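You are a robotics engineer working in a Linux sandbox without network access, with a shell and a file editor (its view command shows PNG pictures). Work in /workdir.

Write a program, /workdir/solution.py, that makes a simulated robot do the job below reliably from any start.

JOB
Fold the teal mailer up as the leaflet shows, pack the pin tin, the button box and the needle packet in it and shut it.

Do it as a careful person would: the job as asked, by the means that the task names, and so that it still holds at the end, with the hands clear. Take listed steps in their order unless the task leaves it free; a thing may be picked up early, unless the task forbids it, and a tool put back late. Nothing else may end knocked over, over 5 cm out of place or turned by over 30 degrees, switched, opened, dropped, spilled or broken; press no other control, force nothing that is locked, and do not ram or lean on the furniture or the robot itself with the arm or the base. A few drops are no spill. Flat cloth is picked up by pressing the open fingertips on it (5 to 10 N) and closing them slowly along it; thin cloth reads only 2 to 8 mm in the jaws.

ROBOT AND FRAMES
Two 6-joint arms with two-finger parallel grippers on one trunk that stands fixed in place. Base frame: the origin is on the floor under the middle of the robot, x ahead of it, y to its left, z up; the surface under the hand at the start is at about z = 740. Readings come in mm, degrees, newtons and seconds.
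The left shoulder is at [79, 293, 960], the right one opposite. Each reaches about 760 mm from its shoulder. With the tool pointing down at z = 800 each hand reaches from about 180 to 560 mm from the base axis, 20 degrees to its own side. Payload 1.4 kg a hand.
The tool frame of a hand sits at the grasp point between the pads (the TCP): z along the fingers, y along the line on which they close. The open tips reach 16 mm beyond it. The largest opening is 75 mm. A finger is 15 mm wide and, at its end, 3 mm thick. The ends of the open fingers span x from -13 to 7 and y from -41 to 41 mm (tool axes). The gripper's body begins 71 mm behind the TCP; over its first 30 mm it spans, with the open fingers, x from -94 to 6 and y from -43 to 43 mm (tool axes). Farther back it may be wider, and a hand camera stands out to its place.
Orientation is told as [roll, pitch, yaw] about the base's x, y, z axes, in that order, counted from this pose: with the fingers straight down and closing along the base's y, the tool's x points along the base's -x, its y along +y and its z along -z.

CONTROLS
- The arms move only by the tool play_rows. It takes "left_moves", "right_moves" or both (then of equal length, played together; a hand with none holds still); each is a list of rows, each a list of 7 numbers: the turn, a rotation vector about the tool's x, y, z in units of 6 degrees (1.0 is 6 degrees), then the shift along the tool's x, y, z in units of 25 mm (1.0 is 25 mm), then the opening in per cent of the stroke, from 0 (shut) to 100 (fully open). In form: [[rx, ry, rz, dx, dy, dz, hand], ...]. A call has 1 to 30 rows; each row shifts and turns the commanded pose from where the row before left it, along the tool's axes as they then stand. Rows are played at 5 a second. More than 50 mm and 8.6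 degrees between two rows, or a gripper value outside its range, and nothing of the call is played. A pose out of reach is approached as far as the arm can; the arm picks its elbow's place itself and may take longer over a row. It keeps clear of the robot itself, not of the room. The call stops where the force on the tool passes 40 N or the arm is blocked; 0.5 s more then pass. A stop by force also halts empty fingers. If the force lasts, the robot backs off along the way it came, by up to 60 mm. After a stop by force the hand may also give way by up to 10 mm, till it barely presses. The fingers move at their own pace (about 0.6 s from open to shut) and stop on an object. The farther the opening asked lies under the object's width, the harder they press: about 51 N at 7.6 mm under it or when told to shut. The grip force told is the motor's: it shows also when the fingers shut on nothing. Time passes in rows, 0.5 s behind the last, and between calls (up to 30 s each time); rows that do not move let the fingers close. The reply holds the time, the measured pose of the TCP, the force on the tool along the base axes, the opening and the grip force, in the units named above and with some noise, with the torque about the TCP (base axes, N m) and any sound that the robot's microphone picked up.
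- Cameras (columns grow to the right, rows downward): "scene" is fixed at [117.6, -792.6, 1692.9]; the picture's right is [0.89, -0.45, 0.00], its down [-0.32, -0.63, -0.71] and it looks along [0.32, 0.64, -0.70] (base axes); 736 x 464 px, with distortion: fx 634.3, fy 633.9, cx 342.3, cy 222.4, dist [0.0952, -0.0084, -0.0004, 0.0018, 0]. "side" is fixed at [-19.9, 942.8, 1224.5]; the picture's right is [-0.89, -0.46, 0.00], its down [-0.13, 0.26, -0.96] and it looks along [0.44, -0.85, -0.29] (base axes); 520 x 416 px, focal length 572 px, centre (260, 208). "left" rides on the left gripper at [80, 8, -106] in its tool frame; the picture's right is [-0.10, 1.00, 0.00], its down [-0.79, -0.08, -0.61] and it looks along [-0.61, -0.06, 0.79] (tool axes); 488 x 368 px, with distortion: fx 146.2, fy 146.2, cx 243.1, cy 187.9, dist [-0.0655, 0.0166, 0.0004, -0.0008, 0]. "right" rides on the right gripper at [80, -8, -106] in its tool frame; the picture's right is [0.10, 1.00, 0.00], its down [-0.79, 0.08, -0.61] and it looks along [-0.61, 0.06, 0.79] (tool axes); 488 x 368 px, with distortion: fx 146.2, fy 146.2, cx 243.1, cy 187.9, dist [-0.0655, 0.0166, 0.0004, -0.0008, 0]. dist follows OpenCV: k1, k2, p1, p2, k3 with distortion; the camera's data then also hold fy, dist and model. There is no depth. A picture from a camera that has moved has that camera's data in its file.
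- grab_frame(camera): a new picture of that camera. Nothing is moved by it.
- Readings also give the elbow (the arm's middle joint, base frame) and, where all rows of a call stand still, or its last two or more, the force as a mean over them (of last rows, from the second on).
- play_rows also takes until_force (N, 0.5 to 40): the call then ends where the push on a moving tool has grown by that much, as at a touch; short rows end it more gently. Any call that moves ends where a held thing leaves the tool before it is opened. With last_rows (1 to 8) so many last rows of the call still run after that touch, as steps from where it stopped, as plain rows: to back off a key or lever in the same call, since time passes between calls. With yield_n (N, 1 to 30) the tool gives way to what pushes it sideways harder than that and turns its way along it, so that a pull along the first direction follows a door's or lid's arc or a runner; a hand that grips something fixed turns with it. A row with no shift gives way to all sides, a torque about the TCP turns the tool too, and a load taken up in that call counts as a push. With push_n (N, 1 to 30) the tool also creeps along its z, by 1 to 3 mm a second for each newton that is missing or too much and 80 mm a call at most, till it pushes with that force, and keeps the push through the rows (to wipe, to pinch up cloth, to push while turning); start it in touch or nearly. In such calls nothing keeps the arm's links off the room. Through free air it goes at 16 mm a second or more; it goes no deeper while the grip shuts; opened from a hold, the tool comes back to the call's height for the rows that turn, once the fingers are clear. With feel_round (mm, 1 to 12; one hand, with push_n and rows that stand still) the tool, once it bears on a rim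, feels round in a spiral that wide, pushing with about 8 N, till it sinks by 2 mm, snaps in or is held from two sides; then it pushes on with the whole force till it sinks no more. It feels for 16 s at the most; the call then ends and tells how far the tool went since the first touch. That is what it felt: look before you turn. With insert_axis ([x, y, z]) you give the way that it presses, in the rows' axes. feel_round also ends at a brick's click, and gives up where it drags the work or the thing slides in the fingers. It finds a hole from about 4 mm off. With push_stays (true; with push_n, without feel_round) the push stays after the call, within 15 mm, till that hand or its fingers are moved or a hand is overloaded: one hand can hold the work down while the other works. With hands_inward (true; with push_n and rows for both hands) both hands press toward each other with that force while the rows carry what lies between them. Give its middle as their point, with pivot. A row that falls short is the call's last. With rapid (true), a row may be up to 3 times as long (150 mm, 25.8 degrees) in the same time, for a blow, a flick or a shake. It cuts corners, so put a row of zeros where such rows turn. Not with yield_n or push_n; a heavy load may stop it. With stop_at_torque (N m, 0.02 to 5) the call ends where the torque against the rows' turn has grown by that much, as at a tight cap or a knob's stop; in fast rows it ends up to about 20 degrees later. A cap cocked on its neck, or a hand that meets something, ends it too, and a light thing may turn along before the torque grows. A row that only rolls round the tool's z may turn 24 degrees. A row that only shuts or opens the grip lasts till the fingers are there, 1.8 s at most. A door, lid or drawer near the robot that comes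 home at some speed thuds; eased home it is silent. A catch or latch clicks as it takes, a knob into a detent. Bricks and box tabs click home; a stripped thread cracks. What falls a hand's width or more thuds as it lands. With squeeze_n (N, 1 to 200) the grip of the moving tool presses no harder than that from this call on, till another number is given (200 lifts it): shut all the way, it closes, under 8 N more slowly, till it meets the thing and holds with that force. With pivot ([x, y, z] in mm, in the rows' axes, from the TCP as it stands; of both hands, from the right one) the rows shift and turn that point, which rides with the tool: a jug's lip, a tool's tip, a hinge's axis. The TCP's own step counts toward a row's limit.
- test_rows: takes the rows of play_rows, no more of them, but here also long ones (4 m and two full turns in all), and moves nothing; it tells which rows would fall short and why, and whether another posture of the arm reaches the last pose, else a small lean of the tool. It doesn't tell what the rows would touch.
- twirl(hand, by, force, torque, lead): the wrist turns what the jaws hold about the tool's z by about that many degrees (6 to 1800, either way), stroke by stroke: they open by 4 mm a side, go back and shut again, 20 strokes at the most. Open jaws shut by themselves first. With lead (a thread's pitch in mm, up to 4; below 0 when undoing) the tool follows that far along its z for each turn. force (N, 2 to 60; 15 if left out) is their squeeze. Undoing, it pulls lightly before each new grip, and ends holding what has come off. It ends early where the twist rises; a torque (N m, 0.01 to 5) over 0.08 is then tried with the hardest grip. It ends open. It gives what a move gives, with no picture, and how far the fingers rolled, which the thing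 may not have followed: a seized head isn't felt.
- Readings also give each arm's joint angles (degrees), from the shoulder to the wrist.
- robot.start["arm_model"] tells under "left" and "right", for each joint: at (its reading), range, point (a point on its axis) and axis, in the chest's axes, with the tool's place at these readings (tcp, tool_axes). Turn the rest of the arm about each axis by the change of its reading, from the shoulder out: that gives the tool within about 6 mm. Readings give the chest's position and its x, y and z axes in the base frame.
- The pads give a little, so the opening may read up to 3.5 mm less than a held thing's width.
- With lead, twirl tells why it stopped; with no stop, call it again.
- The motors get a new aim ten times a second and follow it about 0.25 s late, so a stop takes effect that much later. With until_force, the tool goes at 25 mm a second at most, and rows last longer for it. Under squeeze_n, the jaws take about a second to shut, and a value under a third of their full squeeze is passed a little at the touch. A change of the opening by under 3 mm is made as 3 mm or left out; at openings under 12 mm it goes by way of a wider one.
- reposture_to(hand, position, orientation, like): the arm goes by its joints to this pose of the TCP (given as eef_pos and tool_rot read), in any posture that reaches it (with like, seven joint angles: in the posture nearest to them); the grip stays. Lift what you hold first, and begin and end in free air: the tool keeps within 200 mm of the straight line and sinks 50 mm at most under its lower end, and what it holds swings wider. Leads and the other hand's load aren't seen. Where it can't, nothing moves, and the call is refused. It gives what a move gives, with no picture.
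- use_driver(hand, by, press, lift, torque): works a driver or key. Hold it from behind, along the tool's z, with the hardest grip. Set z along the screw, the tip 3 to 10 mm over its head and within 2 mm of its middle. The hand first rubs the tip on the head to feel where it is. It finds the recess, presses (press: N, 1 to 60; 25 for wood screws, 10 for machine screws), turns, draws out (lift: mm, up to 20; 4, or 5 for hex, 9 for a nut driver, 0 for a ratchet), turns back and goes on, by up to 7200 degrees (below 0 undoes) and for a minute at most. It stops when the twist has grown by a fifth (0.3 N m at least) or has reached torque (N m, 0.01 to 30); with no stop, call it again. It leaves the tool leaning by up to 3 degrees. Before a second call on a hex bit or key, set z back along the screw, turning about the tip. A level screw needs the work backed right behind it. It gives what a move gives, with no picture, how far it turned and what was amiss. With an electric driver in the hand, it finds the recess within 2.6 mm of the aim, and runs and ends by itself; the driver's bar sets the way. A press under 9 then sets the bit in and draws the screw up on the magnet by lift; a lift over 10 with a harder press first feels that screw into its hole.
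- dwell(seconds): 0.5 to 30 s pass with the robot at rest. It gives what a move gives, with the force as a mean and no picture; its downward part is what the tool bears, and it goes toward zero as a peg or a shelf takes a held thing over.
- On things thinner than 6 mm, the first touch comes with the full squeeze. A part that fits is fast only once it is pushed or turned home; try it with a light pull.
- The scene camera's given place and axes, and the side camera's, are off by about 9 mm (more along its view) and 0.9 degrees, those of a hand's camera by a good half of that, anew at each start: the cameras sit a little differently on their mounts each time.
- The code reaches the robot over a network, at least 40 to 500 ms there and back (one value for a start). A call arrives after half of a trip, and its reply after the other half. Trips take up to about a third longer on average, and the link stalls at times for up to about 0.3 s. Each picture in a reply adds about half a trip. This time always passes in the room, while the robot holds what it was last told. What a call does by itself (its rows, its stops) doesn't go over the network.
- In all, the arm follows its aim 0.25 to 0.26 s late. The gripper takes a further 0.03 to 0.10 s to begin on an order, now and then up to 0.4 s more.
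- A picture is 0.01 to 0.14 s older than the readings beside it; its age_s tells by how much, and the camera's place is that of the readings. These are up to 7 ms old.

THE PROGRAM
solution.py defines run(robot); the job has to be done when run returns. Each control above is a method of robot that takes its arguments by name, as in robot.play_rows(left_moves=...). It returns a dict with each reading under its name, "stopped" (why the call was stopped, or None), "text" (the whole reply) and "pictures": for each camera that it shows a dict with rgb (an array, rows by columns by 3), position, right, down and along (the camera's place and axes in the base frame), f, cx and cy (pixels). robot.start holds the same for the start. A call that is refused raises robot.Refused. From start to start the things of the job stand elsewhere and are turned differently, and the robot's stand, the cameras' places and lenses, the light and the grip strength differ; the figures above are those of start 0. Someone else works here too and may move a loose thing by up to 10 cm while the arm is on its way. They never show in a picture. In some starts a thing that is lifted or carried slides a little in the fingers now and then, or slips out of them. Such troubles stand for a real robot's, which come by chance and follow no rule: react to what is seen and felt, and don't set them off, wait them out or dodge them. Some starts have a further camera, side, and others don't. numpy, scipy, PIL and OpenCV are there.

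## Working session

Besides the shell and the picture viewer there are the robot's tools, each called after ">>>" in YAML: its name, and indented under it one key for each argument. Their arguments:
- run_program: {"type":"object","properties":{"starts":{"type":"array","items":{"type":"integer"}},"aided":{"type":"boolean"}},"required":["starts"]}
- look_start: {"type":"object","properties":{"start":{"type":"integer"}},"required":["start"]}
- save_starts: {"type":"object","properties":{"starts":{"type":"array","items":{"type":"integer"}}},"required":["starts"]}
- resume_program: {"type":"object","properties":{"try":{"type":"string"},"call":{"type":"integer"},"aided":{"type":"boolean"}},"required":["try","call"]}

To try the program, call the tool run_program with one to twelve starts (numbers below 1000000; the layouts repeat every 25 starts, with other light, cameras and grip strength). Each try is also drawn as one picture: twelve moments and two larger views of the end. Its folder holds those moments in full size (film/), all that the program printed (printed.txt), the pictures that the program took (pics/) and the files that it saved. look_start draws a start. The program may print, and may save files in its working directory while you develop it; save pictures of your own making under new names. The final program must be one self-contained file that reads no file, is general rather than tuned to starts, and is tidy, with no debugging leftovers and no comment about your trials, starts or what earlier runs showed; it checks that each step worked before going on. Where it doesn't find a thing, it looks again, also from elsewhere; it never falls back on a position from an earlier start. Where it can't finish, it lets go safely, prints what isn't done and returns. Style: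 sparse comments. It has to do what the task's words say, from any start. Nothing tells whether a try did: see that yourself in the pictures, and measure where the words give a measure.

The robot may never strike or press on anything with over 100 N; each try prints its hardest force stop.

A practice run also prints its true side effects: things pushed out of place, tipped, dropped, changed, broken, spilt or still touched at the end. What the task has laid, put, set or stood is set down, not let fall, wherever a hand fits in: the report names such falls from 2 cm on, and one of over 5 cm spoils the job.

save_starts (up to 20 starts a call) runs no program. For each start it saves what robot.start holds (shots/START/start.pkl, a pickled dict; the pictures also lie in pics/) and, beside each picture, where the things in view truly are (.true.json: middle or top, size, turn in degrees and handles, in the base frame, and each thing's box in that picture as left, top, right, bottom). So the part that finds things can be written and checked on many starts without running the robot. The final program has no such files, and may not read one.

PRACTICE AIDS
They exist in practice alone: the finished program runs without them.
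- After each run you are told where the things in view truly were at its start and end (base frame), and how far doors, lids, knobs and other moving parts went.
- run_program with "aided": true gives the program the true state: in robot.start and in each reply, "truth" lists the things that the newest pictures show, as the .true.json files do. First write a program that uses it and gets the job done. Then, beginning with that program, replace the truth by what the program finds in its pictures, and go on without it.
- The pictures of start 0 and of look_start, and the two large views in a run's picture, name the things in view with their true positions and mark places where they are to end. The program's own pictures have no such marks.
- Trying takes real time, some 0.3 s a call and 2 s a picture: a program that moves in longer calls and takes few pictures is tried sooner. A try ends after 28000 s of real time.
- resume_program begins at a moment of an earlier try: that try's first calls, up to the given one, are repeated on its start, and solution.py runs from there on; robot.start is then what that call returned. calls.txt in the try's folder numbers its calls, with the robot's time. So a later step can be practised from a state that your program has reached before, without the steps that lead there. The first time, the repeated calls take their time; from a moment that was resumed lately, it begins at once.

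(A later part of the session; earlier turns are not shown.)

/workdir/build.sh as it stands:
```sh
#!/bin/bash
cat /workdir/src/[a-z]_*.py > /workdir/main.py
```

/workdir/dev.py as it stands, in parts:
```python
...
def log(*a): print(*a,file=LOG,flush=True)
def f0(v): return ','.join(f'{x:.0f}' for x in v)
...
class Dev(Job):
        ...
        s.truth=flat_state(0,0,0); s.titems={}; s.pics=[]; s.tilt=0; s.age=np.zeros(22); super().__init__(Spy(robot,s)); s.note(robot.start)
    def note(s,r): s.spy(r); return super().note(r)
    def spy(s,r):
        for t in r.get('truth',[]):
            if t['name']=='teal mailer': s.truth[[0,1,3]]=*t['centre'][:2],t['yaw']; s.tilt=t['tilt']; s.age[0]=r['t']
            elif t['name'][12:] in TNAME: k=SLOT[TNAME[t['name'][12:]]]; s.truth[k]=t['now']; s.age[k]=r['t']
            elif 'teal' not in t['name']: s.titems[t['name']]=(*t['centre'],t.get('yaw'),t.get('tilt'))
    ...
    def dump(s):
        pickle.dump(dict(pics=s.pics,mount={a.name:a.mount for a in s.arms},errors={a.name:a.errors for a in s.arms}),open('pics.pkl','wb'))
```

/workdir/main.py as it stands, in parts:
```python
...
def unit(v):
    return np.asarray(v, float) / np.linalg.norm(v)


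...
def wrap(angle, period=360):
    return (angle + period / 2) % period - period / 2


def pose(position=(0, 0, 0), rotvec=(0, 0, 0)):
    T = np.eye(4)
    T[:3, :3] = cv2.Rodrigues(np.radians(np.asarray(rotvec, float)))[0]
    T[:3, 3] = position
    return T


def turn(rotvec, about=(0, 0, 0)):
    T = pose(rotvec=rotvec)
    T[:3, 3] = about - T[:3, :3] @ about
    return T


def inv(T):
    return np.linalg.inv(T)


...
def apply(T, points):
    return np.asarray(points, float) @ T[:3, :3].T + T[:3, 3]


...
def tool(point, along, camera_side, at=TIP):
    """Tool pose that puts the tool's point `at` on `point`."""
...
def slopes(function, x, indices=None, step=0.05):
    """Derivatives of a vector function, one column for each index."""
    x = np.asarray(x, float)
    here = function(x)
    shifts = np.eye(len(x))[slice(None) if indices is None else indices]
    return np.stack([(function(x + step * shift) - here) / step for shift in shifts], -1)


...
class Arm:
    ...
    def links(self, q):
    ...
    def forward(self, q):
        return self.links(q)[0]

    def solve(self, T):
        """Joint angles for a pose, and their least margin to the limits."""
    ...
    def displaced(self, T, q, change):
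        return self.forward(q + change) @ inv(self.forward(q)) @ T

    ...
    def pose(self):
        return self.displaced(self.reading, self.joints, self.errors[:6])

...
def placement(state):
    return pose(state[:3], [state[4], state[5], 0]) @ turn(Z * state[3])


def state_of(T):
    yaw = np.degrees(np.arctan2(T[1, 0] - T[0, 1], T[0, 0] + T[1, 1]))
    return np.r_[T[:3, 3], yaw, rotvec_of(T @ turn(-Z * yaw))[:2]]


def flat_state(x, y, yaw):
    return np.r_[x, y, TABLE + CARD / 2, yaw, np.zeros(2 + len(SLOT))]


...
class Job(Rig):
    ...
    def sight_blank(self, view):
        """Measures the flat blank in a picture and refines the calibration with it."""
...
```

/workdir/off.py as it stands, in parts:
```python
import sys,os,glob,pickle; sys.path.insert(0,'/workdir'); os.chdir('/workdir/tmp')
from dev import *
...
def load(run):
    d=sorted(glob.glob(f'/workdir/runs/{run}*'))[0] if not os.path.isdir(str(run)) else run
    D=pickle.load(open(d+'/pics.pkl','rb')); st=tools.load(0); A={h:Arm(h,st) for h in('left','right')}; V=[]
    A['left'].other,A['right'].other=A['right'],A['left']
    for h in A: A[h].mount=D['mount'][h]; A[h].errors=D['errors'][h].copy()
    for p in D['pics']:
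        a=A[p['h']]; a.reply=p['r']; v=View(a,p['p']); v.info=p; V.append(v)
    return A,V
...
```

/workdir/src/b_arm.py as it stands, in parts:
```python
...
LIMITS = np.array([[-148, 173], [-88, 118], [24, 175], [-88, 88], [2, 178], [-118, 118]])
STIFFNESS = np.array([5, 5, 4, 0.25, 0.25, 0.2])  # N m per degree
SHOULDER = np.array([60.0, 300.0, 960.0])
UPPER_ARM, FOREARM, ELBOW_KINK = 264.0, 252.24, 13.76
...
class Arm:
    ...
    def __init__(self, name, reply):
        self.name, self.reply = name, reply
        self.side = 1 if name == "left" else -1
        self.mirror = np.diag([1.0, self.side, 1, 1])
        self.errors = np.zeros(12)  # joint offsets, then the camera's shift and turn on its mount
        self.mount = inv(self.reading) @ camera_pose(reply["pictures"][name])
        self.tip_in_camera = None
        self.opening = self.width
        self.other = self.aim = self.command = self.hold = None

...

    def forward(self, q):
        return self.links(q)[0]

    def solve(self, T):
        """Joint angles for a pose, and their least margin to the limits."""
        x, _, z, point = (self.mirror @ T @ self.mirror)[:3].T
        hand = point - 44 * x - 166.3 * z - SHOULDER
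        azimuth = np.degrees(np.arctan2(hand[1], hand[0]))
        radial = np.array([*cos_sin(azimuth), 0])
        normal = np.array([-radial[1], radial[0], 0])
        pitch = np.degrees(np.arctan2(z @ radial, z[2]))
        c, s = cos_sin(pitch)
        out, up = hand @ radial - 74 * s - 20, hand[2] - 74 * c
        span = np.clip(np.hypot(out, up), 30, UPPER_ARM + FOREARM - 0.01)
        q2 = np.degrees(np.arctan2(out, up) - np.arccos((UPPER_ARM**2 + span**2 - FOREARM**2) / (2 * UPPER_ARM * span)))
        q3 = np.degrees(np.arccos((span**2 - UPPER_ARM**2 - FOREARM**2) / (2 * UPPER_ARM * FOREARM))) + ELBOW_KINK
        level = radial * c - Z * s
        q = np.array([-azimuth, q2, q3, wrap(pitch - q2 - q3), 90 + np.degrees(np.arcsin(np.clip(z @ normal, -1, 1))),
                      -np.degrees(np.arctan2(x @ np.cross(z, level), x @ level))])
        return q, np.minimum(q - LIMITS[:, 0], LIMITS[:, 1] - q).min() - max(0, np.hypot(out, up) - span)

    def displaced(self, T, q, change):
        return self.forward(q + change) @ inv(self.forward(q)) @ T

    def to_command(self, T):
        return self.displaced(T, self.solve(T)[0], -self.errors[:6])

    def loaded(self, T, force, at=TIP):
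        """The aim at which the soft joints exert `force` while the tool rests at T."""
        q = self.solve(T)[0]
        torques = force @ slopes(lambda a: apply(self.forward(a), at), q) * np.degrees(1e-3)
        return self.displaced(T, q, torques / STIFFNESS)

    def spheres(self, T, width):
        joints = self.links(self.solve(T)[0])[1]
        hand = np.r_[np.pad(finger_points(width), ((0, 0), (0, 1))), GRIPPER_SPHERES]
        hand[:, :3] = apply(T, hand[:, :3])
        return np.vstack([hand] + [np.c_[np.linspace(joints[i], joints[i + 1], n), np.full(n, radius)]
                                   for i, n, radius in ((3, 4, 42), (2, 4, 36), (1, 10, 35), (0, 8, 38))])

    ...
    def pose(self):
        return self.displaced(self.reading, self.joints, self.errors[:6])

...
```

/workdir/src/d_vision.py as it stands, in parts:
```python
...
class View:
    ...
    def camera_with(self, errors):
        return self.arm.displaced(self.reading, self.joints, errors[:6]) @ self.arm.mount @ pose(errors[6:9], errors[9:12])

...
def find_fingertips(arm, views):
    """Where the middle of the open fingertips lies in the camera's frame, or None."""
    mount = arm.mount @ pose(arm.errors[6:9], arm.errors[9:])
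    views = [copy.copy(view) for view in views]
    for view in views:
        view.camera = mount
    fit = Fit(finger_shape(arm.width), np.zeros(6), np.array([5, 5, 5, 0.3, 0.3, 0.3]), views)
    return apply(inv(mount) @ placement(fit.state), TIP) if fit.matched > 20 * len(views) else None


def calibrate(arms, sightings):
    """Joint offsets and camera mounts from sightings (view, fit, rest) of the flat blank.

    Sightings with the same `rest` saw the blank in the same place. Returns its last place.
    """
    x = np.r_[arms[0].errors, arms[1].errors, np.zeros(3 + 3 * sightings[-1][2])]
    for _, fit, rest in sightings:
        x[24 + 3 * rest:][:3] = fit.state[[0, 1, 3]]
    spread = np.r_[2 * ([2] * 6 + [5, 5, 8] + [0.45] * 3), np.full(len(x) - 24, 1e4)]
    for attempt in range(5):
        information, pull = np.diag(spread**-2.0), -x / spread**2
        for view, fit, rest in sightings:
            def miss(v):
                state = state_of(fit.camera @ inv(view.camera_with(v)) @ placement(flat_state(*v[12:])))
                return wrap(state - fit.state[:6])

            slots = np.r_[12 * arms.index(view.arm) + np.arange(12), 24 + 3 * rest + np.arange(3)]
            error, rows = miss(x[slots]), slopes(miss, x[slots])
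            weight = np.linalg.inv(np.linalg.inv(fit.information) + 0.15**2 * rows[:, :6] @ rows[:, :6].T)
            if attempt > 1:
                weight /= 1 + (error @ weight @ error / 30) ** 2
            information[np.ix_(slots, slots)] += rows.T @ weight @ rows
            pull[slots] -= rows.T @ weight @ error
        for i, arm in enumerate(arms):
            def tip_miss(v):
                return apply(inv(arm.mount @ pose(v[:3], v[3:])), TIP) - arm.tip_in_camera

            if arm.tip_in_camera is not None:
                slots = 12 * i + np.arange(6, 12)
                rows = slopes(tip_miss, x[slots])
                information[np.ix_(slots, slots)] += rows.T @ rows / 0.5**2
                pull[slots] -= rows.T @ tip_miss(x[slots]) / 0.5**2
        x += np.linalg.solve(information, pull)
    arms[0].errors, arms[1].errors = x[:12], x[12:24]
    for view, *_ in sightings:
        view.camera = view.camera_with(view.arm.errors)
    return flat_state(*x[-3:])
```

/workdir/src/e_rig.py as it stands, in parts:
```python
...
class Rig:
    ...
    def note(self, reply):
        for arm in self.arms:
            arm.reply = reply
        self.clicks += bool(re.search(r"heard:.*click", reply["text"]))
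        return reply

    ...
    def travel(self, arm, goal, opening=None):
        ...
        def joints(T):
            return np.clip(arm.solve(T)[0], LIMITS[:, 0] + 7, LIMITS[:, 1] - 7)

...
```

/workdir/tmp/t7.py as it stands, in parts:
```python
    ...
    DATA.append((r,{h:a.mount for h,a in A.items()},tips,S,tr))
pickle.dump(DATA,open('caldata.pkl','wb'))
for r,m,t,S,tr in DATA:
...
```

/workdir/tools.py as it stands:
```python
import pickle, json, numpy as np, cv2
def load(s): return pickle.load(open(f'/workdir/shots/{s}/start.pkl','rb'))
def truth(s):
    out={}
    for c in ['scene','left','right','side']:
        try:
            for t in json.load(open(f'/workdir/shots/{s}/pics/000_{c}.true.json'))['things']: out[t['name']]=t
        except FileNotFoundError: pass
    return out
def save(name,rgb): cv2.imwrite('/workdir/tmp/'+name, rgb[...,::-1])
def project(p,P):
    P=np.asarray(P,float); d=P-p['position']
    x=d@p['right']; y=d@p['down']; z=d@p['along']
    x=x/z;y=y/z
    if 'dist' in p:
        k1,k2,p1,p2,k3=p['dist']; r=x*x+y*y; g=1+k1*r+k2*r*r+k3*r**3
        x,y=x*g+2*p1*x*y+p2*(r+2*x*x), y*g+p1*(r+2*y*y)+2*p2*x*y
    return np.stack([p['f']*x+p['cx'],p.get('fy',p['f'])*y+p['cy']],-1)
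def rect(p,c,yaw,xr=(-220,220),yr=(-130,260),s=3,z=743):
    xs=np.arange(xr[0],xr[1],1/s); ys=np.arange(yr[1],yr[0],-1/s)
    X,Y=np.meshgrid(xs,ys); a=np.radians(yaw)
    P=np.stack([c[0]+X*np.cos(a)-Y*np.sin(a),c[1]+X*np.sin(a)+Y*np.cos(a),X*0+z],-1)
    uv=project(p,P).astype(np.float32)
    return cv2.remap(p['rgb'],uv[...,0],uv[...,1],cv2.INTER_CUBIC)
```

```bash
cd /workdir && cat > tmp/t8.py <<'E'
import sys; sys.path.insert(0,'/workdir')
from off import *
from scipy.optimize import least_squares
DATA=pickle.load(open('caldata.pkl','rb')); st=tools.load(0); A={h:Arm(h,st) for h in('left','right')}
def resid(h,mount,tip,S,x,B,raw=False):
    a=A[h]; out=[]; R=[]
    for _,q,rd,CB,info,cam,state,given,r in S:
        C=pose(x[12:15],x[15:18])@a.displaced(rd,q,x[:6])@mount@pose(x[6:9],x[9:12])
        e=wrap(state_of(cam@inv(C)@B)-state); R.append(e)
        J=slopes(lambda d:state_of(cam@inv(a.displaced(rd,q,d)@mount)@B),np.zeros(6))
        cov=np.linalg.inv(info)+.15**2*J@J.T
        out.append(np.linalg.cholesky(np.linalg.inv(cov)).T@e)
    if raw: return np.array(R)
    out.append((apply(inv(mount@pose(x[6:9],x[9:12])),TIP)-tip)/.5)
    return np.concatenate(out)
for r,m,t,S,tr in DATA:
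    B=placement(tr)
    for h in m:
        Sh=[s for s in S if s[0]==h]; line=f'{r[4:]} {h[0]} n{len(Sh)}'
        for base in (1e-3,6):
            sp=np.r_[[2.5]*6,5,5,8,[.45]*3,[base]*3,[base/10]*3]
            f=least_squares(lambda x:np.r_[resid(h,m[h],t[h],Sh,x,B),x/sp],np.zeros(18),diff_step=None,x_scale=sp)
            R=resid(h,m[h],t[h],Sh,f.x,B,True)
            line+=f' | chi {2*f.cost:.0f} rms {np.sqrt((R**2).mean(0))[:4]} '+(str(f.x[:6]) if base<1 else str(f.x[12:]))
        print(line.replace('  ',' '))
E
python tmp/t8.py
```

```text
start0 l n7 | chi 47 rms [1.9 1.3 2.8 0.2] [ 1.1 -0.2 -0. -0.7 2.5 -0.2] | chi 31 rms [1.4 1.2 1.3 0.2] [ 2.7 5.1 1.9 0.3 -0.4 -0.1]
start0 r n7 | chi 173 rms [1. 3. 2.6 0.3] [ 1.3 -1.1 1.2 -2.1 1.7 -4.1] | chi 37 rms [1.1 1.7 1.2 0.1] [ 5.1 3.9 -0.2 -0.2 -0.7 0.3]
start1 l n7 | chi 135 rms [3. 3.3 4.2 0.4] [ 0.3 -1.4 2. -1.6 -0.  5.4] | chi 22 rms [1.2 1.2 1.3 0.2] [ 0.1 9.5 -3.1 0.5 -0.6 0.1]
start1 r n7 | chi 300 rms [3. 3.4 2.9 0.1] [ 0.9 1.1 -1.3 1.3 1.4 -4.4] | chi 37 rms [0.9 1.3 0.6 0.1] [ 8.4 -1.5 1.8 -0.1 -0.1 0.5]
start3 l n6 | chi 185 rms [2.9 3. 2. 0.4] [-1.5 3.6 -4.  5.5 0.5 0.7] | chi 36 rms [1.7 1.3 1.2 0.3] [13.4 9. -4.5 0.7 -0. -0.5]
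start3 r n7 | chi 295 rms [2.8 4.4 3.4 0.1] [-0.  2. -3.  3.5 0.1 1.3] | chi 30 rms [1.2 0.6 1.1 0.1] [ 8.3 -6.9 -3.7 -0.4 0.1 0.3]
start5 l n7 | chi 52 rms [1. 1.4 2.3 0.2] [ 0.6 -0.8 1. -1.3 0.4 1.1] | chi 24 rms [1. 0.9 0.7 0.1] [-3.9 5.6 -0.  0.4 -0.1 0.3]
start5 r n7 | chi 439 rms [3.1 1.8 5.3 0.1] [ 0.7 -2.7 3.5 -4.4 0.8 0.5] | chi 40 rms [1.4 1.8 0.7 0.1] [-2.9 -4.3 1.2 -0.1 -0.5 -0.2]
start8 l n7 | chi 175 rms [2.6 3.8 2.5 0.3] [-1.6 2.7 -3.1 4.7 -0.7 -1.5] | chi 32 rms [1.6 1.8 0.7 0.2] [10.6 5.9 -3.  0.4 0. -0.4]
start8 r n7 | chi 104 rms [2.5 3.3 2. 0.2] [ 0.5 0.4 -0.7 0.8 1.1 -2.4] | chi 29 rms [1.3 1.1 0.9 0.1] [11.4 -3.1 -0.9 -0.2 -0.6 0.6]
start14 l n7 | chi 63 rms [2.8 2.8 2.1 0.2] [-0.1 0.5 -0.3 0.3 -0.1 -1.8] | chi 35 rms [1.8 2.2 0.9 0.1] [ 8.4 5.3 -1.6 0.4 -0.6 -0.3]
start14 r n7 | chi 82 rms [1.4 1.1 1.9 0.2] [ 0.7 0.1 -0.5 -0.3 0.2 -5.6] | chi 27 rms [1. 0.8 0.6 0.1] [ 3. -1.3 1.6 -0.4 -0.4 0.1]
start19 l n6 | chi 170 rms [2.6 3.1 1.3 0.2] [-0.4 3.5 -4.7 5.1 2.9 -4.1] | chi 50 rms [1.8 1.4 1.4 0.2] [13.2 7.8 -0.3 0.5 -0.1 -0.6]
start19 r n7 | chi 51 rms [1.2 2.1 0.8 0.2] [ 0.1 -0.3 0.  0.2 0.5 1.6] | chi 23 rms [0.9 1. 0.6 0.1] [ 6.9 1.5 -0.1 -0. -0.4 0.3]
```

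```bash
cd /workdir && cat > tmp/t9.py <<'E'
import sys; sys.path.insert(0,'/workdir')
from off import *
DATA=pickle.load(open('caldata.pkl','rb')); st=tools.load(0); A={h:Arm(h,st) for h in('left','right')}
def geom(a,q):
    T,J=a.links(q); return T,J
def extra(a,q,rd,x):
    T,J=a.links(q); sh,el,wr,hd=J[:4]
    d=x['base']+x['len'][0]*unit(el-sh)+x['len'][1]*unit(wr-el)+x['len'][2]*unit(hd-wr)+x['len'][3]*unit((hd-sh)*[1,1,0])
    Jp=slopes(lambda u:a.forward(u)[:3,3]-60*a.forward(u)[:3,2],q)
    g=-Jp[2]*np.degrees(1e-3)*10
    dq=x['q']+x['flex']*g+x['gain']*(q-[20,20,85,60,90,0])/100
    return pose(d,x['brot'])@a.displaced(rd,q,dq)@pose(x['tool'],x['trot'])
SIZE=dict(q=6,mp=3,mr=3,base=3,brot=3,tool=3,trot=3,len=4,flex=6,gain=6)
SP=dict(q=2.5,mp=np.array([5,5,8]),mr=.45,base=7,brot=.6,tool=7,trot=1.5,len=4,flex=np.array([.1,.2,.2,.5,.5,.5]),gain=1.5)
def unpack(v):
    o={};i=0
    for k,n in SIZE.items(): o[k]=v[i:i+n]; i+=n
    return o
N=sum(SIZE.values())
LIN=[]
for r,m,t,S,tr in DATA:
    B=placement(tr)
    for h in m:
        a=A[h]; Sh=[s for s in S if s[0]==h]; W=[]
        for _,q,rd,CB,info,cam,state,given,_ in Sh:
            J=slopes(lambda d:state_of(cam@inv(a.displaced(rd,q,d)@m[h])@B),np.zeros(6))
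            W.append(np.linalg.cholesky(np.linalg.inv(np.linalg.inv(info)+.12**2*J@J.T)).T)
        def res(v):
            x=unpack(v); M=m[h]@pose(x['mp'],x['mr'])
            return np.concatenate([w@wrap(state_of(s[5]@inv(extra(a,s[1],s[2],x)@M)@B)-s[6]) for w,s in zip(W,Sh)]+[(apply(inv(M),TIP)-t[h])/.5])
        sp=np.concatenate([np.broadcast_to(SP[k],n) for k,n in SIZE.items()]); v=np.zeros(N)
        for it in range(2):
            J=slopes(res,v); e=res(v); v=v+np.linalg.solve(J.T@J+np.diag(sp**-2.),-J.T@e-v/sp**2)
        J=slopes(res,v); LIN.append((r[4:]+h[0],J,res(v)-J@v))
pickle.dump((LIN,SIZE,SP),open('lin.pkl','wb'))
E
python tmp/t9.py; cat > tmp/t10.py <<'E'
import pickle,numpy as np
np.set_printoptions(precision=1,suppress=True,linewidth=220)
LIN,SIZE,SP=pickle.load(open('/workdir/tmp/lin.pkl','rb'))
def ev(use,show=None):
    sp=np.concatenate([np.broadcast_to(SP[k] if k in use else 1e-4,n) for k,n in SIZE.items()]); chi=0; nll=0; out=[]
    for name,J,e in LIN:
        C=np.eye(len(e))+(J*sp**2)@J.T; a=np.linalg.solve(C,e); chi+=e@a; nll+=e@a+np.linalg.slogdet(C)[1]; v=-sp**2*(J.T@a)
        i=0;o={}
        for k,n in SIZE.items(): o[k]=v[i:i+n]; i+=n
        if show: print(name,*[f'{k}{o[k]}' for k in show])
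    print(use[3:],round(chi),round(nll),sum(len(e) for *_,e in LIN))
b=['q','mp','mr']
ev(b)
for k in list(SIZE)[3:]: ev(b+[k])
import itertools
for k in itertools.combinations(['base','brot','tool','len','flex','gain'],2): ev(b+list(k))
ev(list(SIZE))
ev(b+['base'],['q','base'])
E
python tmp/t10.py
```

```text
[] 2713 3651 618
['base'] 742 1836 618
['brot'] 712 1801 618
['tool'] 2063 3190 618
['trot'] 2674 3702 618
['len'] 1763 2833 618
['flex'] 2127 3186 618
['gain'] 1764 2991 618
['base', 'brot'] 520 1690 618
['base', 'tool'] 689 1959 618
['base', 'len'] 586 1776 618
['base', 'flex'] 578 1784 618
['base', 'gain'] 520 1878 618
['brot', 'tool'] 651 1923 618
['brot', 'len'] 559 1766 618
['brot', 'flex'] 563 1766 618
['brot', 'gain'] 510 1874 618
['tool', 'len'] 1238 2488 618
['tool', 'flex'] 1667 2909 618
['tool', 'gain'] 1480 2885 618
['len', 'flex'] 1555 2733 618
['len', 'gain'] 1341 2664 618
['flex', 'gain'] 1604 2896 618
['base', 'brot', 'tool', 'trot', 'len', 'flex', 'gain'] 239 2017 618
start0l q[ 0.9  0.7 -0.4 -1.2  2.4 -0.3] base[-3.4  0.5  4.5]
start0r q[-0.1 -0.7  1.5 -2.7  1.5 -5.1] base[-4.5  8.7  3.4]
start1l q[-0.5  0.1 -0.3 -0.9 -0.2  4.6] base[-9.7  1.5 -0.4]
start1r q[ 1.1  0.1  0.9  0.3  1.5 -4. ] base[8.4 1.7 3.2]
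start3l q[-0.4  0.8 -0.3  4.9  0.9  1.3] base[15.5 -2.2 -1.2]
start3r q[ 0.1 -0.4  0.3  2.6  0.1  1.4] base[11.6 -0.3 -2.2]
start5l q[-0.1  0.1  0.1 -1.4  0.2  0.6] base[-6.7 -0.7  2.1]
start5r q[ 0.4 -0.4  0.9 -4.2  0.8  0.2] base[-12.1  -1.4   3.7]
start8l q[-0.5  0.8 -0.6  4.4 -0.4 -0.8] base[13.4 -1.  -1.5]
start8r q[ 0.3 -0.6  1.2 -0.   1.  -2.7] base[5.7 1.3 2.4]
start14l q[-0.4  0.5  0.3 -0.2 -0.2 -2. ] base[-0.4 -2.2  2.6]
start14r q[-0.2  0.2  0.2 -1.2  0.1 -6.5] base[-2.4  5.8  4. ]
start19l q[ 0.8  1.8 -1.4  4.   3.5 -3.4] base[15.  -1.3  3.9]
start19r q[-0.2 -0.7  1.2 -0.4  0.5  1.2] base[3.2 2.6 2.2]
['base'] 742 1836 618
```

```bash
cd /workdir && cat > tmp/t11.py <<'E'
import sys; sys.path.insert(0,'/workdir')
src=open('/workdir/tmp/t9.py').read().split('LIN=[]')[0]; exec(src)
LIN,_,_=pickle.load(open('lin.pkl','rb'))
use=['q','mp','mr','base','brot']
sp=np.concatenate([np.broadcast_to(SP[k] if k in use else 1e-4,n) for k,n in SIZE.items()])
E=[]
refs=[(360,170,953),(360,170,760),(400,50,800),(450,200,760),(300,250,850)]
for name,J,e in LIN:
    v=-sp**2*(J.T@np.linalg.solve(np.eye(len(e))+(J*sp**2)@J.T,e)); x=unpack(v); a=A['left' if name[-1]=='l' else 'right']; row=[]
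    for p in refs:
        T=tool(np.array(p)*[1,a.side,1],-Z,-X,np.zeros(3)); row.append((extra(a,a.solve(T)[0],T,x)-T)[:3,3]*[1,a.side,1])
    print(name,*row,x['base'],x['brot']); E.append(row)
print('mean',*np.mean(E,0)); print('std',*np.std(E,0))
E
python tmp/t11.py | sed 's/  */ /g'
```

```text
start0l [ 2.6 -0.7 1.6] [2.6 1. 1.3] [ 1.2 -1.3 -0.3] [2.2 0.5 1.5] [3.2 2.3 2.7] [3.8 6.1 1.9] [ 0.3 -0.5 -0.1]
start0r [ 1.5 -2.3 -1. ] [ 1.2 -0.5 0.4] [ 2.5 -2.3 -0.6] [ 1.6 -0.3 1.2] [ 0.1 -0.4 -0.7] [ 6.5 4.1 -0.4] [-0.2 -0.8 0.3]
start1l [-4.2 -2.3 2.1] [-1.9 -0.5 1.9] [-2.1 -1.2 1.4] [-1.9 1.2 3. ] [-3.1 -1.2 2.1] [ 0.3 10.9 -3.1] [ 0.6 -0.6 0.1]
start1r [ 2.5 1.5 -0.9] [ 0.4 3.1 -0. ] [ 0.5 2.7 -1.6] [ 0.7 0.3 -0.3] [1.5 2.6 0.2] [ 9.8 -1.7 1.5] [-0.2 -0.2 0.4]
start3l [-1.2 6.9 1.2] [-1.3 9.5 1.1] [ 1.6 13.1 -1.1] [-2.5 7.5 1.5] [-2.8 4.3 2.6] [16.4 10.5 -5. ] [ 0.7 -0.2 -0.5]
start3r [0.1 2.5 0.3] [0.8 3.7 0.5] [ 1.5 5.4 -0.1] [0.6 2. 1.1] [0.1 1.3 0.5] [ 9.5 -7.9 -4.3] [-0.4 0. 0.3]
start5l [-1.6 -2.7 1.4] [-1. -1.2 1.5] [-1.4 -2.5 1. ] [-0.8 -0.3 2. ] [-1.2 -1.1 1.7] [-4.5 6.7 -0.1] [ 0.5 -0.1 0.2]
start5r [ 0. -4.3 -0.2] [-0. -2.9 0.5] [-1.6 -6.5 -0.1] [ 1. -2.3 1. ] [ 0.8 -0.5 -0.1] [-2.4 -5.2 1.2] [-0.2 -0.6 -0.1]
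start8l [-0.7 5.9 1.5] [-0.7 7.5 0.9] [ 1. 11. -0.5] [-1.7 6.1 0.9] [-1.5 3.2 2.4] [12.5 7.3 -3.6] [ 0.5 -0. -0.4]
start8r [0.8 2.9 0.3] [0.8 4.6 1.3] [1.5 4.5 0.3] [1. 2.9 2.1] [0.2 3.5 0.7] [13.9 -4.2 -1.3] [-0.3 -0.7 0.5]
start14l [-0.7 0.2 -0.4] [-1.1 2.8 0.1] [-0. 3.3 -1.5] [-0.9 2.5 0.4] [-1.4 0.6 0.4] [10.8 6.5 -1.8] [ 0.5 -0.7 -0.3]
start14r [ 1.9 -1.6 1.2] [1.2 0.5 1.4] [ 1.4 -0.3 -0. ] [1.4 0.9 1.4] [ 1.5 -0.1 2.1] [ 3.9 -1.3 1.8] [-0.4 -0.4 0.1]
start19l [5.6 9.4 4. ] [ 5.9 11.5 2.7] [ 6.3 12.7 0.2] [3.7 9.1 2.9] [5.3 9.4 5.9] [16.3 8.5 -0.9] [ 0.6 -0.2 -0.6]
start19r [0.6 0.1 0.6] [0.7 0.8 1.5] [2.4 1.1 1.2] [0.8 0.4 2.1] [-0.6 -0.3 0.5] [ 8.7 1.7 -0.1] [-0. -0.5 0.3]
mean [0.5 1.1 0.8] [0.5 2.8 1.1] [ 1. 2.8 -0.1] [0.4 2.2 1.5] [0.1 1.7 1.5]
std [2.2 3.9 1.3] [1.9 4.1 0.7] [2. 5.8 0.9] [1.7 3.1 0.9] [2.2 2.8 1.6]
```

```bash
cd /workdir && cat > tmp/t12.py <<'E'
import sys; sys.path.insert(0,'/workdir')
from off import *
DATA=pickle.load(open('caldata.pkl','rb')); st=tools.load(0); A={h:Arm(h,st) for h in('left','right')}
def mk(ref):
    Q={h:a.solve(tool(np.array(ref)*[1,a.side,1],-Z,-X,np.zeros(3)))[0] for h,a in A.items()}
    def true(a,T,q,x):
        p0=a.forward(Q[a.name])[:3,3]; p1=a.forward(Q[a.name]+x[:6])[:3,3]
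        return turn(x[15:18],p0)@pose(x[12:15]+p0-p1)@a.displaced(T,q,x[:6])
    return true
def lin(true,m,t,S,tr):
    W=[]
    for h,q,rd,CB,info,cam,state,given,_ in S:
        J=slopes(lambda d:state_of(cam@inv(A[h].displaced(rd,q,d)@m[h])@placement(tr)),np.zeros(6))
        W.append(np.linalg.cholesky(np.linalg.inv(np.linalg.inv(info)+.12**2*J@J.T)).T)
    def res(v):
        B=placement(flat_state(*(tr[[0,1,3]]+v[36:]))); x={'left':v[:18],'right':v[18:36]}; M={h:m[h]@pose(x[h][6:9],x[h][9:12]) for h in m}
        return np.concatenate([w@wrap(state_of(s[5]@inv(true(A[s[0]],s[2],s[1],x[s[0]])@M[s[0]])@B)-s[6]) for w,s in zip(W,S)]+[(apply(inv(M[h]),TIP)-t[h])/.5 for h in m])
    sp=np.r_[2*([1,1,1,3,2,3,5,5,8,.45,.45,.45,3,3,2,.5,.5,.5]),.01,.01,.01]; v=np.zeros(39)
    for it in range(2):
        J=slopes(res,v); e=res(v); v=v+np.linalg.solve(J.T@J+np.diag(sp**-2.),-J.T@e-v/sp**2)
    J=slopes(res,v); return J,res(v)-J@v,v
if __name__=='__main__':
  for ref in [(400,300,800),(450,300,760),(350,250,850)]:
    true=mk(ref); L=[lin(true,m,t,S,tr) for r,m,t,S,tr in DATA]
    V=np.array([v[:36] for *_,v in L]).reshape(-1,2,18); print(ref,'\nmeanL',V[:,0].mean(0),'\nmeanR',V[:,1].mean(0),'\nrms',np.sqrt((V**2).mean((0,1))))
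    for name,p in dict(a=[1,1,1,3,2,3,5,5,8,.45,.45,.45,3,3,2,.5,.5,.5],norot=[1,1,1,3,2,3,5,5,8,.45,.45,.45,3,3,2,.001,.001,.001],tight=[.5,.5,.5,3,2,3,4,4,7,.4,.4,.4,2,2,2,.4,.4,.2],none=[1,1,1,3,2,3,5,5,8,.45,.45,.45,.01,.01,.01,.001,.001,.001]).items():
        nll=chi=0; D=[]
        for J,e,v in L:
            sp=np.r_[p,p,.5,.5,.3]; C=np.eye(len(e))+(J*sp**2)@J.T; a=np.linalg.solve(C,e); chi+=e@a; nll+=e@a+np.linalg.slogdet(C)[1]
            sp=np.r_[p,p,1e3,1e3,1e3]; D.append(np.linalg.solve(J.T@J+np.diag(sp**-2.),-J.T@e)[36:])
        print(' ',name,round(chi),round(nll),'blank err rms',np.sqrt((np.array(D)**2).mean(0)),np.abs(D).max(0))
E
python tmp/t12.py | sed 's/  */ /g'
```

```text
(400, 300, 800) 
meanL [ 0.1 0.3 -0.1 1.5 0.5 0.3 -0.4 0.3 -1.7 -0.3 0.3 0.1 -0.2 1.4 2.5 0.4 -0.4 -0. ] 
meanR [ 0.2 0.1 0.6 -0.6 0.6 -2.1 -1. 0.4 -2.1 -0.3 0.1 0. 0.8 -0.3 1.3 -0.2 -0.5 0.1] 
rms [0.4 0.4 0.5 2.7 1.2 3.1 3.1 3.9 6.1 0.4 0.4 0.3 1.7 1.3 2.1 0.4 0.5 0.1]
 a 494 1505 blank err rms [0.6 0.9 0.4] [1.1 2.1 0.5]
 norot 728 1676 blank err rms [0.7 1.3 0.4] [1.1 2.8 0.6]
 tight 546 1456 blank err rms [0.7 0.8 0.4] [1.3 1.9 0.6]
 none 819 1673 blank err rms [0.4 1. 0.4] [0.8 1.8 0.5]
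(450, 300, 760) 
meanL [ 0.1 0.4 -0.2 1.5 0.5 0.3 -0.4 0.3 -1.7 -0.3 0.2 0.1 -0.2 1.7 2.4 0.4 -0.4 -0. ] 
meanR [ 0.2 0.2 0.6 -0.6 0.6 -2.1 -1. 0.4 -2.1 -0.3 0.1 0. 1.1 -0.2 1.5 -0.2 -0.5 0.1] 
rms [0.4 0.4 0.5 2.7 1.2 3.1 3.1 3.9 6.1 0.4 0.4 0.3 1.7 1.4 2.1 0.4 0.5 0.1]
 a 496 1509 blank err rms [0.7 1. 0.3] [1.4 2.3 0.5]
 norot 729 1678 blank err rms [0.6 1.2 0.4] [0.8 2.6 0.6]
 tight 549 1461 blank err rms [0.9 0.9 0.4] [1.5 2. 0.6]
 none 820 1677 blank err rms [0.5 0.8 0.4] [0.8 1.6 0.6]
(350, 250, 850) 
meanL [ 0. 0.2 -0.1 1.5 0.4 0.3 -0.3 0.3 -1.7 -0.3 0.2 0.1 -0.2 1.8 2. 0.5 -0.4 -0. ] 
meanR [ 0.2 0.1 0.6 -0.6 0.6 -2.1 -1. 0.4 -2. -0.3 0.1 0. 0.7 -0.5 0.6 -0.2 -0.5 0.1] 
rms [0.4 0.3 0.5 2.7 1.2 3.1 3.1 3.9 6.1 0.4 0.4 0.3 1.8 2.1 1.7 0.4 0.5 0.1]
 a 492 1501 blank err rms [0.6 1.3 0.4] [0.8 2.7 0.7]
 norot 733 1680 blank err rms [0.5 1.7 0.4] [1. 3.5 0.6]
 tight 548 1457 blank err rms [0.7 1.3 0.4] [1. 2.6 0.7]
 none 911 1759 blank err rms [0.4 1.5 0.4] [0.6 2.4 0.7]
```

```bash
cd /workdir && python - <<'E'
p='src/b_arm.py'; s=open(p).read()
s=s.replace('''SHOULDER = np.array''','''ZEROED_AT = np.array([400.0, 300.0, 800.0])  # about here the readings fit whatever the joints' offsets
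SHOULDER = np.array''')
s=s.replace('''        self.errors = np.zeros(12)  # joint offsets, then the camera's shift and turn on its mount
''','''        self.errors = np.zeros(18)  # joint offsets, the camera's shift and turn, the base's shift and turn
        self.base = np.eye(4)
        self.zeroed = self.solve(tool(apply(self.mirror, ZEROED_AT), -Z, -X, np.zeros(3)))[0]
''')
s=s.replace('''    def forward(self, q):
        return self.links(q)[0]
''','''    def nominal(self, q):
        return self.links(q)[0]

    def forward(self, q):
        return self.base @ self.nominal(q)

    def base_with(self, errors):
        here, there = self.nominal(self.zeroed)[:3, 3], self.nominal(self.zeroed + errors[:6])[:3, 3]
        return turn(errors[15:], here) @ pose(errors[12:15] + here - there)

    def corrected(self, reading, joints, errors):
        return self.base_with(errors) @ self.nominal(joints + errors[:6]) @ inv(self.nominal(joints)) @ reading
''')
s=s.replace("(self.mirror @ T @ self.mirror)[:3].T","(self.mirror @ inv(self.base) @ T @ self.mirror)[:3].T")
s=s.replace('''        return q, np.minimum(q - LIMITS[:, 0], LIMITS[:, 1] - q).min() - max(0, np.hypot(out, up) - span)

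    def displaced(self, T, q, change):
        return self.forward(q + change) @ inv(self.forward(q)) @ T

    def to_command(self, T):
        return self.displaced(T, self.solve(T)[0], -self.errors[:6])
''','''        margins = (q - self.errors[:6] - LIMITS.T) * [[1], [-1]]
        return q, margins.min() - max(0, np.hypot(out, up) - span)

    def to_command(self, T):
        q = self.solve(T)[0]
        return self.nominal(q - self.errors[:6]) @ inv(self.forward(q)) @ T
''')
s=s.replace("return self.displaced(T, q, torques / STIFFNESS)","return self.forward(q + torques / STIFFNESS) @ inv(self.forward(q)) @ T")
s=s.replace("joints = self.links(self.solve(T)[0])[1]","joints = apply(self.base, self.links(self.solve(T)[0])[1])")
s=s.replace("return self.displaced(self.reading, self.joints, self.errors[:6])","return self.corrected(self.reading, self.joints, self.errors)")
open(p,'w').write(s)
p='src/d_vision.py'; s=open(p).read()
s=s.replace("self.arm.displaced(self.reading, self.joints, errors[:6]) @","self.arm.corrected(self.reading, self.joints, errors) @")
s=s.replace("arm.errors[6:9], arm.errors[9:])","arm.errors[6:9], arm.errors[9:12])")
s=s.replace("x[24 + 3 * rest:]","x[36 + 3 * rest:]")
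s=s.replace("np.r_[2 * ([2] * 6 + [5, 5, 8] + [0.45] * 3), np.full(len(x) - 24, 1e4)]","np.r_[2 * [0.5, 0.5, 0.5, 3, 2, 3, 4, 4, 7, 0.4, 0.4, 0.4, 2, 2, 2, 0.4, 0.4, 0.2], np.full(len(x) - 36, 1e4)]")
s=s.replace("flat_state(*v[12:])","flat_state(*v[18:])").replace("12 * arms.index(view.arm) + np.arange(12), 24 + 3","18 * arms.index(view.arm) + np.arange(18), 36 + 3").replace("12 * i + np.arange(6, 12)","18 * i + np.arange(6, 12)")
s=s.replace('''    arms[0].errors, arms[1].errors = x[:12], x[12:24]
''','''    for arm, errors in zip(arms, (x[:18], x[18:36])):
        arm.errors, arm.base = errors, arm.base_with(errors)
''')
s=s.replace("0.15**2 * rows","0.12**2 * rows")
open(p,'w').write(s)
p='src/e_rig.py'; s=open(p).read()
s=s.replace("np.clip(arm.solve(T)[0], LIMITS[:, 0] + 7, LIMITS[:, 1] - 7)","np.clip(arm.solve(T)[0], *(LIMITS.T + arm.errors[:6] + [[5], [-5]]))")
open(p,'w').write(s)
p='dev.py'; s=open(p).read()
s=s.replace("    def note(s,r): s.spy(r); return super().note(r)","""    def note(s,r):
        s.spy(r)
        if r.get('stopped') or 'out of reach' in r['text']: log('   STOP',[l[:260] for l in r['text'].split('\\n') if 'reach' in l or 'stop' in l or 'short' in l],'qL',f0(np.delete(r['left_joint angles'],2)),'qR',f0(np.delete(r['right_joint angles'],2)))
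        return super().note(r)""")
open(p,'w').write(s)
p='off.py'; s=open(p).read()
s=s.replace("A[h].errors=D['errors'][h].copy()","A[h].errors=np.r_[D['errors'][h],np.zeros(6)][:18]*(len(D['errors'][h])==18); A[h].base=A[h].base_with(A[h].errors)")
s+='''
def survey(run):
    A,V=load(run); g=Job.__new__(Job); g.arms=g.left,g.right=[A['left'],A['right']]; g.box=None; g.sightings=[]; g.rests=0; g.settle=lambda:None
    for v in V: v.camera=v.camera_with(v.arm.errors); g.sight_blank(v)
    for a in g.arms: a.tip_in_camera=find_fingertips(a,[v for v in V if v.arm is a])
    g.box=calibrate(g.arms,g.sightings)
    for v in V: v.camera=v.camera_with(v.arm.errors)
    return g,V
'''
open(p,'w').write(s)
E
./build.sh; cat > tmp/t13.py <<'E'
import sys; sys.path.insert(0,'/workdir')
from off import *
from multiprocessing import Pool
def one(r):
    t0=time.time(); g,V=survey(r); print(r,g.box[:4]-V[0].info['truth'][:4],len(g.sightings),round(time.time()-t0),g.left.errors[:6],g.right.errors[:6])
    for v in V: v.evidence={k:np.int8(e) for k,e in v.evidence.items()}; v.rgb=np.uint8(v.rgb)
    pickle.dump((g.box,V),open(f'sv_{r[4:]}.pkl','wb'))
with Pool(4) as P: P.map(one,['055_start0']+[f'056_start{n}' for n in (1,3,5,8,14,19)])
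E
nproc; OMP_NUM_THREADS=1 python tmp/t13.py | sed 's/  */ /g'
```

```text
2multiprocessing.pool.RemoteTraceback: 
"""
Traceback (most recent call last):
  File "/workdir/tmp/t13.py", line 5, in one
    t0=time.time(); g,V=survey(r); print(r,g.box[:4]-V[0].info['truth'][:4],len(g.sightings),round(time.time()-t0),g.left.errors[:6],g.right.errors[:6])
                        ~~~~~~^^^
  File "/workdir/off.py", line 23, in survey
    for v in V: v.camera=v.camera_with(v.arm.errors); g.sight_blank(v)
                                                      ~~~~~~~~~~~~~^^^
  File "/workdir/main.py", line 724, in sight_blank
    self.box = calibrate(self.arms, self.sightings)
               ~~~~~~~~~^^^^^^^^^^^^^^^^^^^^^^^^^^^
  File "/workdir/main.py", line 532, in calibrate
    error, rows = miss(x[slots]), slopes(miss, x[slots])
                  ~~~~^^^^^^^^^^
  File "/workdir/main.py", line 528, in miss
    state = state_of(fit.camera @ inv(view.camera_with(v)) @ placement(flat_state(*v[18:])))
                                      ~~~~~~~~~~~~~~~~^^^
  File "/workdir/main.py", line 384, in camera_with
    return self.arm.corrected(self.reading, self.joints, errors) @ self.arm.mount @ pose(errors[6:9], errors[9:12])
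           ~~~~~~~~~~~~~~~~~~^^^^^^^^^^^^^^^^^^^^^^^^^^^^^^^^^^^
  File "/workdir/main.py", line 180, in corrected
    return self.base_with(errors) @ self.nominal(joints + errors[:6]) @ inv(self.nominal(joints)) @ reading
           ~~~~~~~~~~~~~~^^^^^^^^
  File "/workdir/main.py", line 177, in base_with
    return turn(errors[15:], here) @ pose(errors[12:15] + here - there)
           ~~~~^^^^^^^^^^^^^^^^^^^
  File "/workdir/main.py", line 46, in turn
    T = pose(rotvec=rotvec)
  File "/workdir/main.py", line 40, in pose
    T[:3, :3] = cv2.Rodrigues(np.radians(np.asarray(rotvec, float)))[0]
                ~~~~~~~~~~~~~^^^^^^^^^^^^^^^^^^^^^^^^^^^^^^^^^^^^^^^
cv2.error: OpenCV(4.12.0) /io/opencv/modules/calib3d/src/calibration_base.cpp:131: error: (-2:Unspecified error) in function 'void cv::Rodrigues(cv::InputArray, cv::OutputArray, cv::OutputArray)'
> Input matrix must be 1x3 or 3x1 for a rotation vector, or 3x3 for a rotation matrix:
>     '((srcSz == Size(3, 1) || srcSz == Size(1, 3)) && srccn == 1) || (srcSz == Size(1, 1) && srccn == 3) || (srcSz == Size(3, 3) && srccn == 1)'
> where
>     'srcSz' is [1 x 6]

"""

The above exception was the direct cause of the following exception:

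Traceback (most recent call last):
  File "/workdir/tmp/t13.py", line 8, in <module>
    with Pool(4) as P: P.map(one,['055_start0']+[f'056_start{n}' for n in (1,3,5,8,14,19)])
                       ~~~~~^^^^^^^^^^^^^^^^^^^^^^^^^^^^^^^^^^^^^^^^^^^^^^^^^^^^^^^^^^^^^^^
cv2.error: OpenCV(4.12.0) /io/opencv/modules/calib3d/src/calibration_base.cpp:131: error: (-2:Unspecified error) in function 'void cv::Rodrigues(cv::InputArray, cv::OutputArray, cv::OutputArray)'
> Input matrix must be 1x3 or 3x1 for a rotation vector, or 3x3 for a rotation matrix:
>     '((srcSz == Size(3, 1) || srcSz == Size(1, 3)) && srccn == 1) || (srcSz == Size(1, 1) && srccn == 3) || (srcSz == Size(3, 3) && srccn == 1)'
> where
>     'srcSz' is [1 x 6]
```

>>> run_program:
  starts: [9,21]
  aided: true

```text
start 9: the program ran to its end; ended at 4 s after 3 calls; force stops 0; side effects: none; picture: runs/057_start9/film.png
truly, at the start (base frame, mm): teal mailer middle [365.0, -244.0, 741.0], turned 118.0 degrees; pin tin middle [501.0, 20.0, 748.0], turned -77.0 degrees; teal mailer inside top [361.0, -246.0, 743.0], turned 118.0 degrees; button box middle [406.0, -28.0, 748.0], turned 75.0 degrees; needle packet middle [312.0, 29.0, 748.0], turned 97.0 degrees; teal mailer back wall middle [299.0, -278.0, 741.0], turned to -0.0 degrees (shut 90.0, open 0.0); teal mailer lid middle [235.0, -312.0, 741.0], turned to -0.0 degrees (shut 90.0, open 0.0); teal mailer right back ear middle [257.0, -193.0, 741.0], turned to 0.0 degrees (shut 90.0, open 0.0); teal mailer right lid wing middle [195.0, -235.0, 741.0], turned to 0.0 degrees (shut 90.0, open 0.0); teal mailer left back ear middle [345.0, -361.0, 741.0], turned to 0.0 degrees (shut 90.0, open 0.0); teal mailer left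 lid wing middle [275.0, -388.0, 741.0], turned to 0.0 degrees (shut 90.0, open 0.0); teal mailer tuck flap middle [174.0, -344.0, 741.0], turned to -0.0 degrees (shut 90.0, open 0.0); teal mailer right outer wall middle [316.0, -150.0, 741.0], turned to -0.0 degrees (shut 90.0, open 0.0); teal mailer left outer wall middle [414.0, -338.0, 741.0], turned to -0.0 degrees (shut 90.0, open 0.0); teal mailer right wall top middle [301.0, -123.0, 741.0], turned to -0.0 degrees (shut 90.0, open 0.0); teal mailer front wall middle [430.0, -210.0, 741.0], turned to 0.0 degrees (shut 90.0, open 0.0)
truly, at the end (base frame, mm): teal mailer middle [365.0, -244.0, 741.0], turned 118.0 degrees; pin tin middle [501.0, 20.0, 748.0], turned -77.0 degrees; teal mailer inside top [361.0, -246.0, 743.0], turned 118.0 degrees; button box middle [406.0, -28.0, 748.0], turned 75.0 degrees; needle packet middle [312.0, 29.0, 748.0], turned 97.0 degrees; teal mailer back wall middle [299.0, -278.0, 741.0], turned to -0.0 degrees (shut 90.0, open 0.0); teal mailer left back ear middle [345.0, -361.0, 741.0], turned to 0.0 degrees (shut 90.0, open 0.0); teal mailer left outer wall middle [414.0, -338.0, 741.0], turned to -0.0 degrees (shut 90.0, open 0.0); teal mailer lid middle [235.0, -312.0, 741.0], turned to -0.0 degrees (shut 90.0, open 0.0); teal mailer left lid wing middle [275.0, -388.0, 741.0], turned to 0.0 degrees (shut 90.0, open 0.0); teal mailer left wall top middle [428.0, -365.0, 741.0], turned to -0.0 degrees (shut 90.0, open 0.0); teal mailer right back ear middle [257.0, -193.0, 741.0], turned to 0.0 degrees (shut 90.0, open 0.0); teal mailer front wall middle [430.0, -210.0, 741.0], turned to 0.0 degrees (shut 90.0, open 0.0); teal mailer left front ear middle [473.0,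 -294.0, 741.0], turned to -0.0 degrees (shut 90.0, open 0.0); teal mailer left inner wall middle [442.0, -392.0, 741.0], turned to -0.0 degrees (shut 90.0, open 0.0); teal mailer right outer wall middle [316.0, -150.0, 741.0], turned to -0.0 degrees (shut 90.0, open 0.0)
truly, parts that move: teal mailer back wall turns from 90 (shut) to 0 (open) degrees: -0 at the start, -0 to -0 on the way, -0 at the end; teal mailer lid turns from 90 (shut) to 0 (open) degrees: -0 at the start, -0 to -0 on the way, -0 at the end; teal mailer right back ear turns from 90 (shut) to 0 (open) degrees: 0 at the start, 0 to 0 on the way, 0 at the end; teal mailer right lid wing turns from 90 (shut) to 0 (open) degrees: 0 at the start, 0 to 0 on the way, 0 at the end; teal mailer left back ear turns from 90 (shut) to 0 (open) degrees: 0 at the start, 0 to 0 on the way, 0 at the end; teal mailer left lid wing turns from 90 (shut) to 0 (open) degrees: 0 at the start, 0 to 0 on the way, 0 at the end; teal mailer tuck flap turns from 90 (shut) to 0 (open) degrees: -0 at the start, -0 to -0 on the way, -0 at the end; teal mailer right outer wall turns from 90 (shut) to 0 (open) degrees: -0 at the start, -0 to -0 on the way, -0 at the end

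start 21: the program ran to its end; ended at 6 s after 3 calls; force stops 0; side effects: none; picture: runs/057_start21/film.png
truly, at the start (base frame, mm): teal mailer middle [273.0, -124.0, 741.0], turned -98.0 degrees; pin tin middle [339.0, 127.0, 748.0], turned 3.0 degrees; teal mailer inside top [277.0, -124.0, 743.0], turned -98.0 degrees; button box middle [434.0, 53.0, 748.0], turned -173.0 degrees; needle packet middle [441.0, 133.0, 748.0], turned -112.0 degrees; teal mailer back wall middle [347.0, -134.0, 741.0], turned to -0.0 degrees (shut 90.0, open 0.0); teal mailer left back ear middle [358.0, -40.0, 741.0], turned to 0.0 degrees (shut 90.0, open 0.0); teal mailer right back ear middle [331.0, -228.0, 741.0], turned to 0.0 degrees (shut 90.0, open 0.0); teal mailer front wall middle [200.0, -113.0, 741.0], turned to 0.0 degrees (shut 90.0, open 0.0); teal mailer left outer wall middle [288.0, -19.0, 741.0], turned to -0.0 degrees (shut 90.0, open 0.0); teal mailer right outer wall middle [258.0, -229.0, 741.0], turned to -0.0 degrees (shut 90.0, open 0.0); teal mailer lid middle [418.0, -145.0, 741.0], turned to -0.0 degrees (shut 90.0, open 0.0); teal mailer left wall top middle [293.0, 12.0, 741.0], turned to -0.0 degrees (shut 90.0, open 0.0); teal mailer left front ear middle [215.0, -19.0, 741.0], turned to -0.0 degrees (shut 90.0, open 0.0); teal mailer right wall top middle [254.0, -259.0, 741.0], turned to -0.0 degrees (shut 90.0, open 0.0); teal mailer right front ear middle [188.0, -207.0, 741.0], turned to -0.0 degrees (shut 90.0, open 0.0)
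truly, at the end (base frame, mm): teal mailer middle [273.0, -124.0, 741.0], turned -98.0 degrees; pin tin middle [339.0, 127.0, 748.0], turned 3.0 degrees; teal mailer inside top [277.0, -124.0, 743.0], turned -98.0 degrees; button box middle [434.0, 53.0, 748.0], turned -173.0 degrees; needle packet middle [441.0, 133.0, 748.0], turned -112.0 degrees; teal mailer right back ear middle [331.0, -228.0, 741.0], turned to 0.0 degrees (shut 90.0, open 0.0); teal mailer right inner wall middle [249.0, -289.0, 741.0], turned to -0.0 degrees (shut 90.0, open 0.0); teal mailer right wall top middle [254.0, -259.0, 741.0], turned to -0.0 degrees (shut 90.0, open 0.0); teal mailer right lid wing middle [406.0, -230.0, 741.0], turned to 0.0 degrees (shut 90.0, open 0.0); teal mailer right outer wall middle [258.0, -229.0, 741.0], turned to -0.0 degrees (shut 90.0, open 0.0); ribbon reel middle [308.0, -495.0, 778.0], turned 0.0 degrees; ribbon reel middle [362.0, -495.0, 778.0], turned 0.0 degrees; teal mailer back wall middle [347.0, -134.0, 741.0], turned to -0.0 degrees (shut 90.0, open 0.0); ribbon reel middle [254.0, -495.0, 778.0], turned 0.0 degrees; teal mailer right front ear middle [188.0, -207.0, 741.0], turned to -0.0 degrees (shut 90.0, open 0.0); ribbon reel middle [416.0, -495.0, 778.0], turned 0.0 degrees
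truly, parts that move: teal mailer back wall turns from 90 (shut) to 0 (open) degrees: -0 at the start, -0 to -0 on the way, -0 at the end; teal mailer left back ear turns from 90 (shut) to 0 (open) degrees: 0 at the start, 0 to 0 on the way, 0 at the end; teal mailer right back ear turns from 90 (shut) to 0 (open) degrees: 0 at the start, 0 to 0 on the way, 0 at the end; teal mailer front wall turns from 90 (shut) to 0 (open) degrees: 0 at the start, 0 to 0 on the way, 0 at the end; teal mailer left outer wall turns from 90 (shut) to 0 (open) degrees: -0 at the start, -0 to -0 on the way, -0 at the end; teal mailer right outer wall turns from 90 (shut) to 0 (open) degrees: -0 at the start, -0 to -0 on the way, -0 at the end; teal mailer lid turns from 90 (shut) to 0 (open) degrees: -0 at the start, -0 to -0 on the way, -0 at the end; teal mailer left wall top turns from 90 (shut) to 0 (open) degrees: -0 at the start, -0 to -0 on the way, -0 at the end
```

```bash
cd /workdir && sed -i 's/turn(errors\[15:\], here)/turn(errors[15:18], here)/' src/b_arm.py && ./build.sh && sed -i 's/Pool(4)/Pool(2)/' tmp/t13.py && OMP_NUM_THREADS=1 python tmp/t13.py 2>&1 | sed 's/  */ /g' | tail -12
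```

```text
055_start0 [ -0.9 -0.3 0. 360.4] 14 16 [ 0.6 1. 0. -1.7 2. 0.2] [ 0.2 0.3 0.6 -2. 1.2 -5.1]
056_start3 [ -0.3 -0.9 0. 359.9] 13 11 [ 0.2 0.5 -0.1 4.9 0.5 2.1] [ 0. 0. -0.2 2.8 -0.2 1.5]
056_start8 [-0.3 0.1 0. -0.4] 14 12 [-0.1 0.5 -0.3 4.2 -0.8 -0.5] [ 0.2 0.3 0.7 0.4 0.7 -2.6]
056_start19 [ 0.2 -1.8 0. 360.7] 13 12 [ 0.6 0.5 -0.7 4.9 3.1 -2.5] [0.5 0.2 0.7 0. 0.6 1.5]
```

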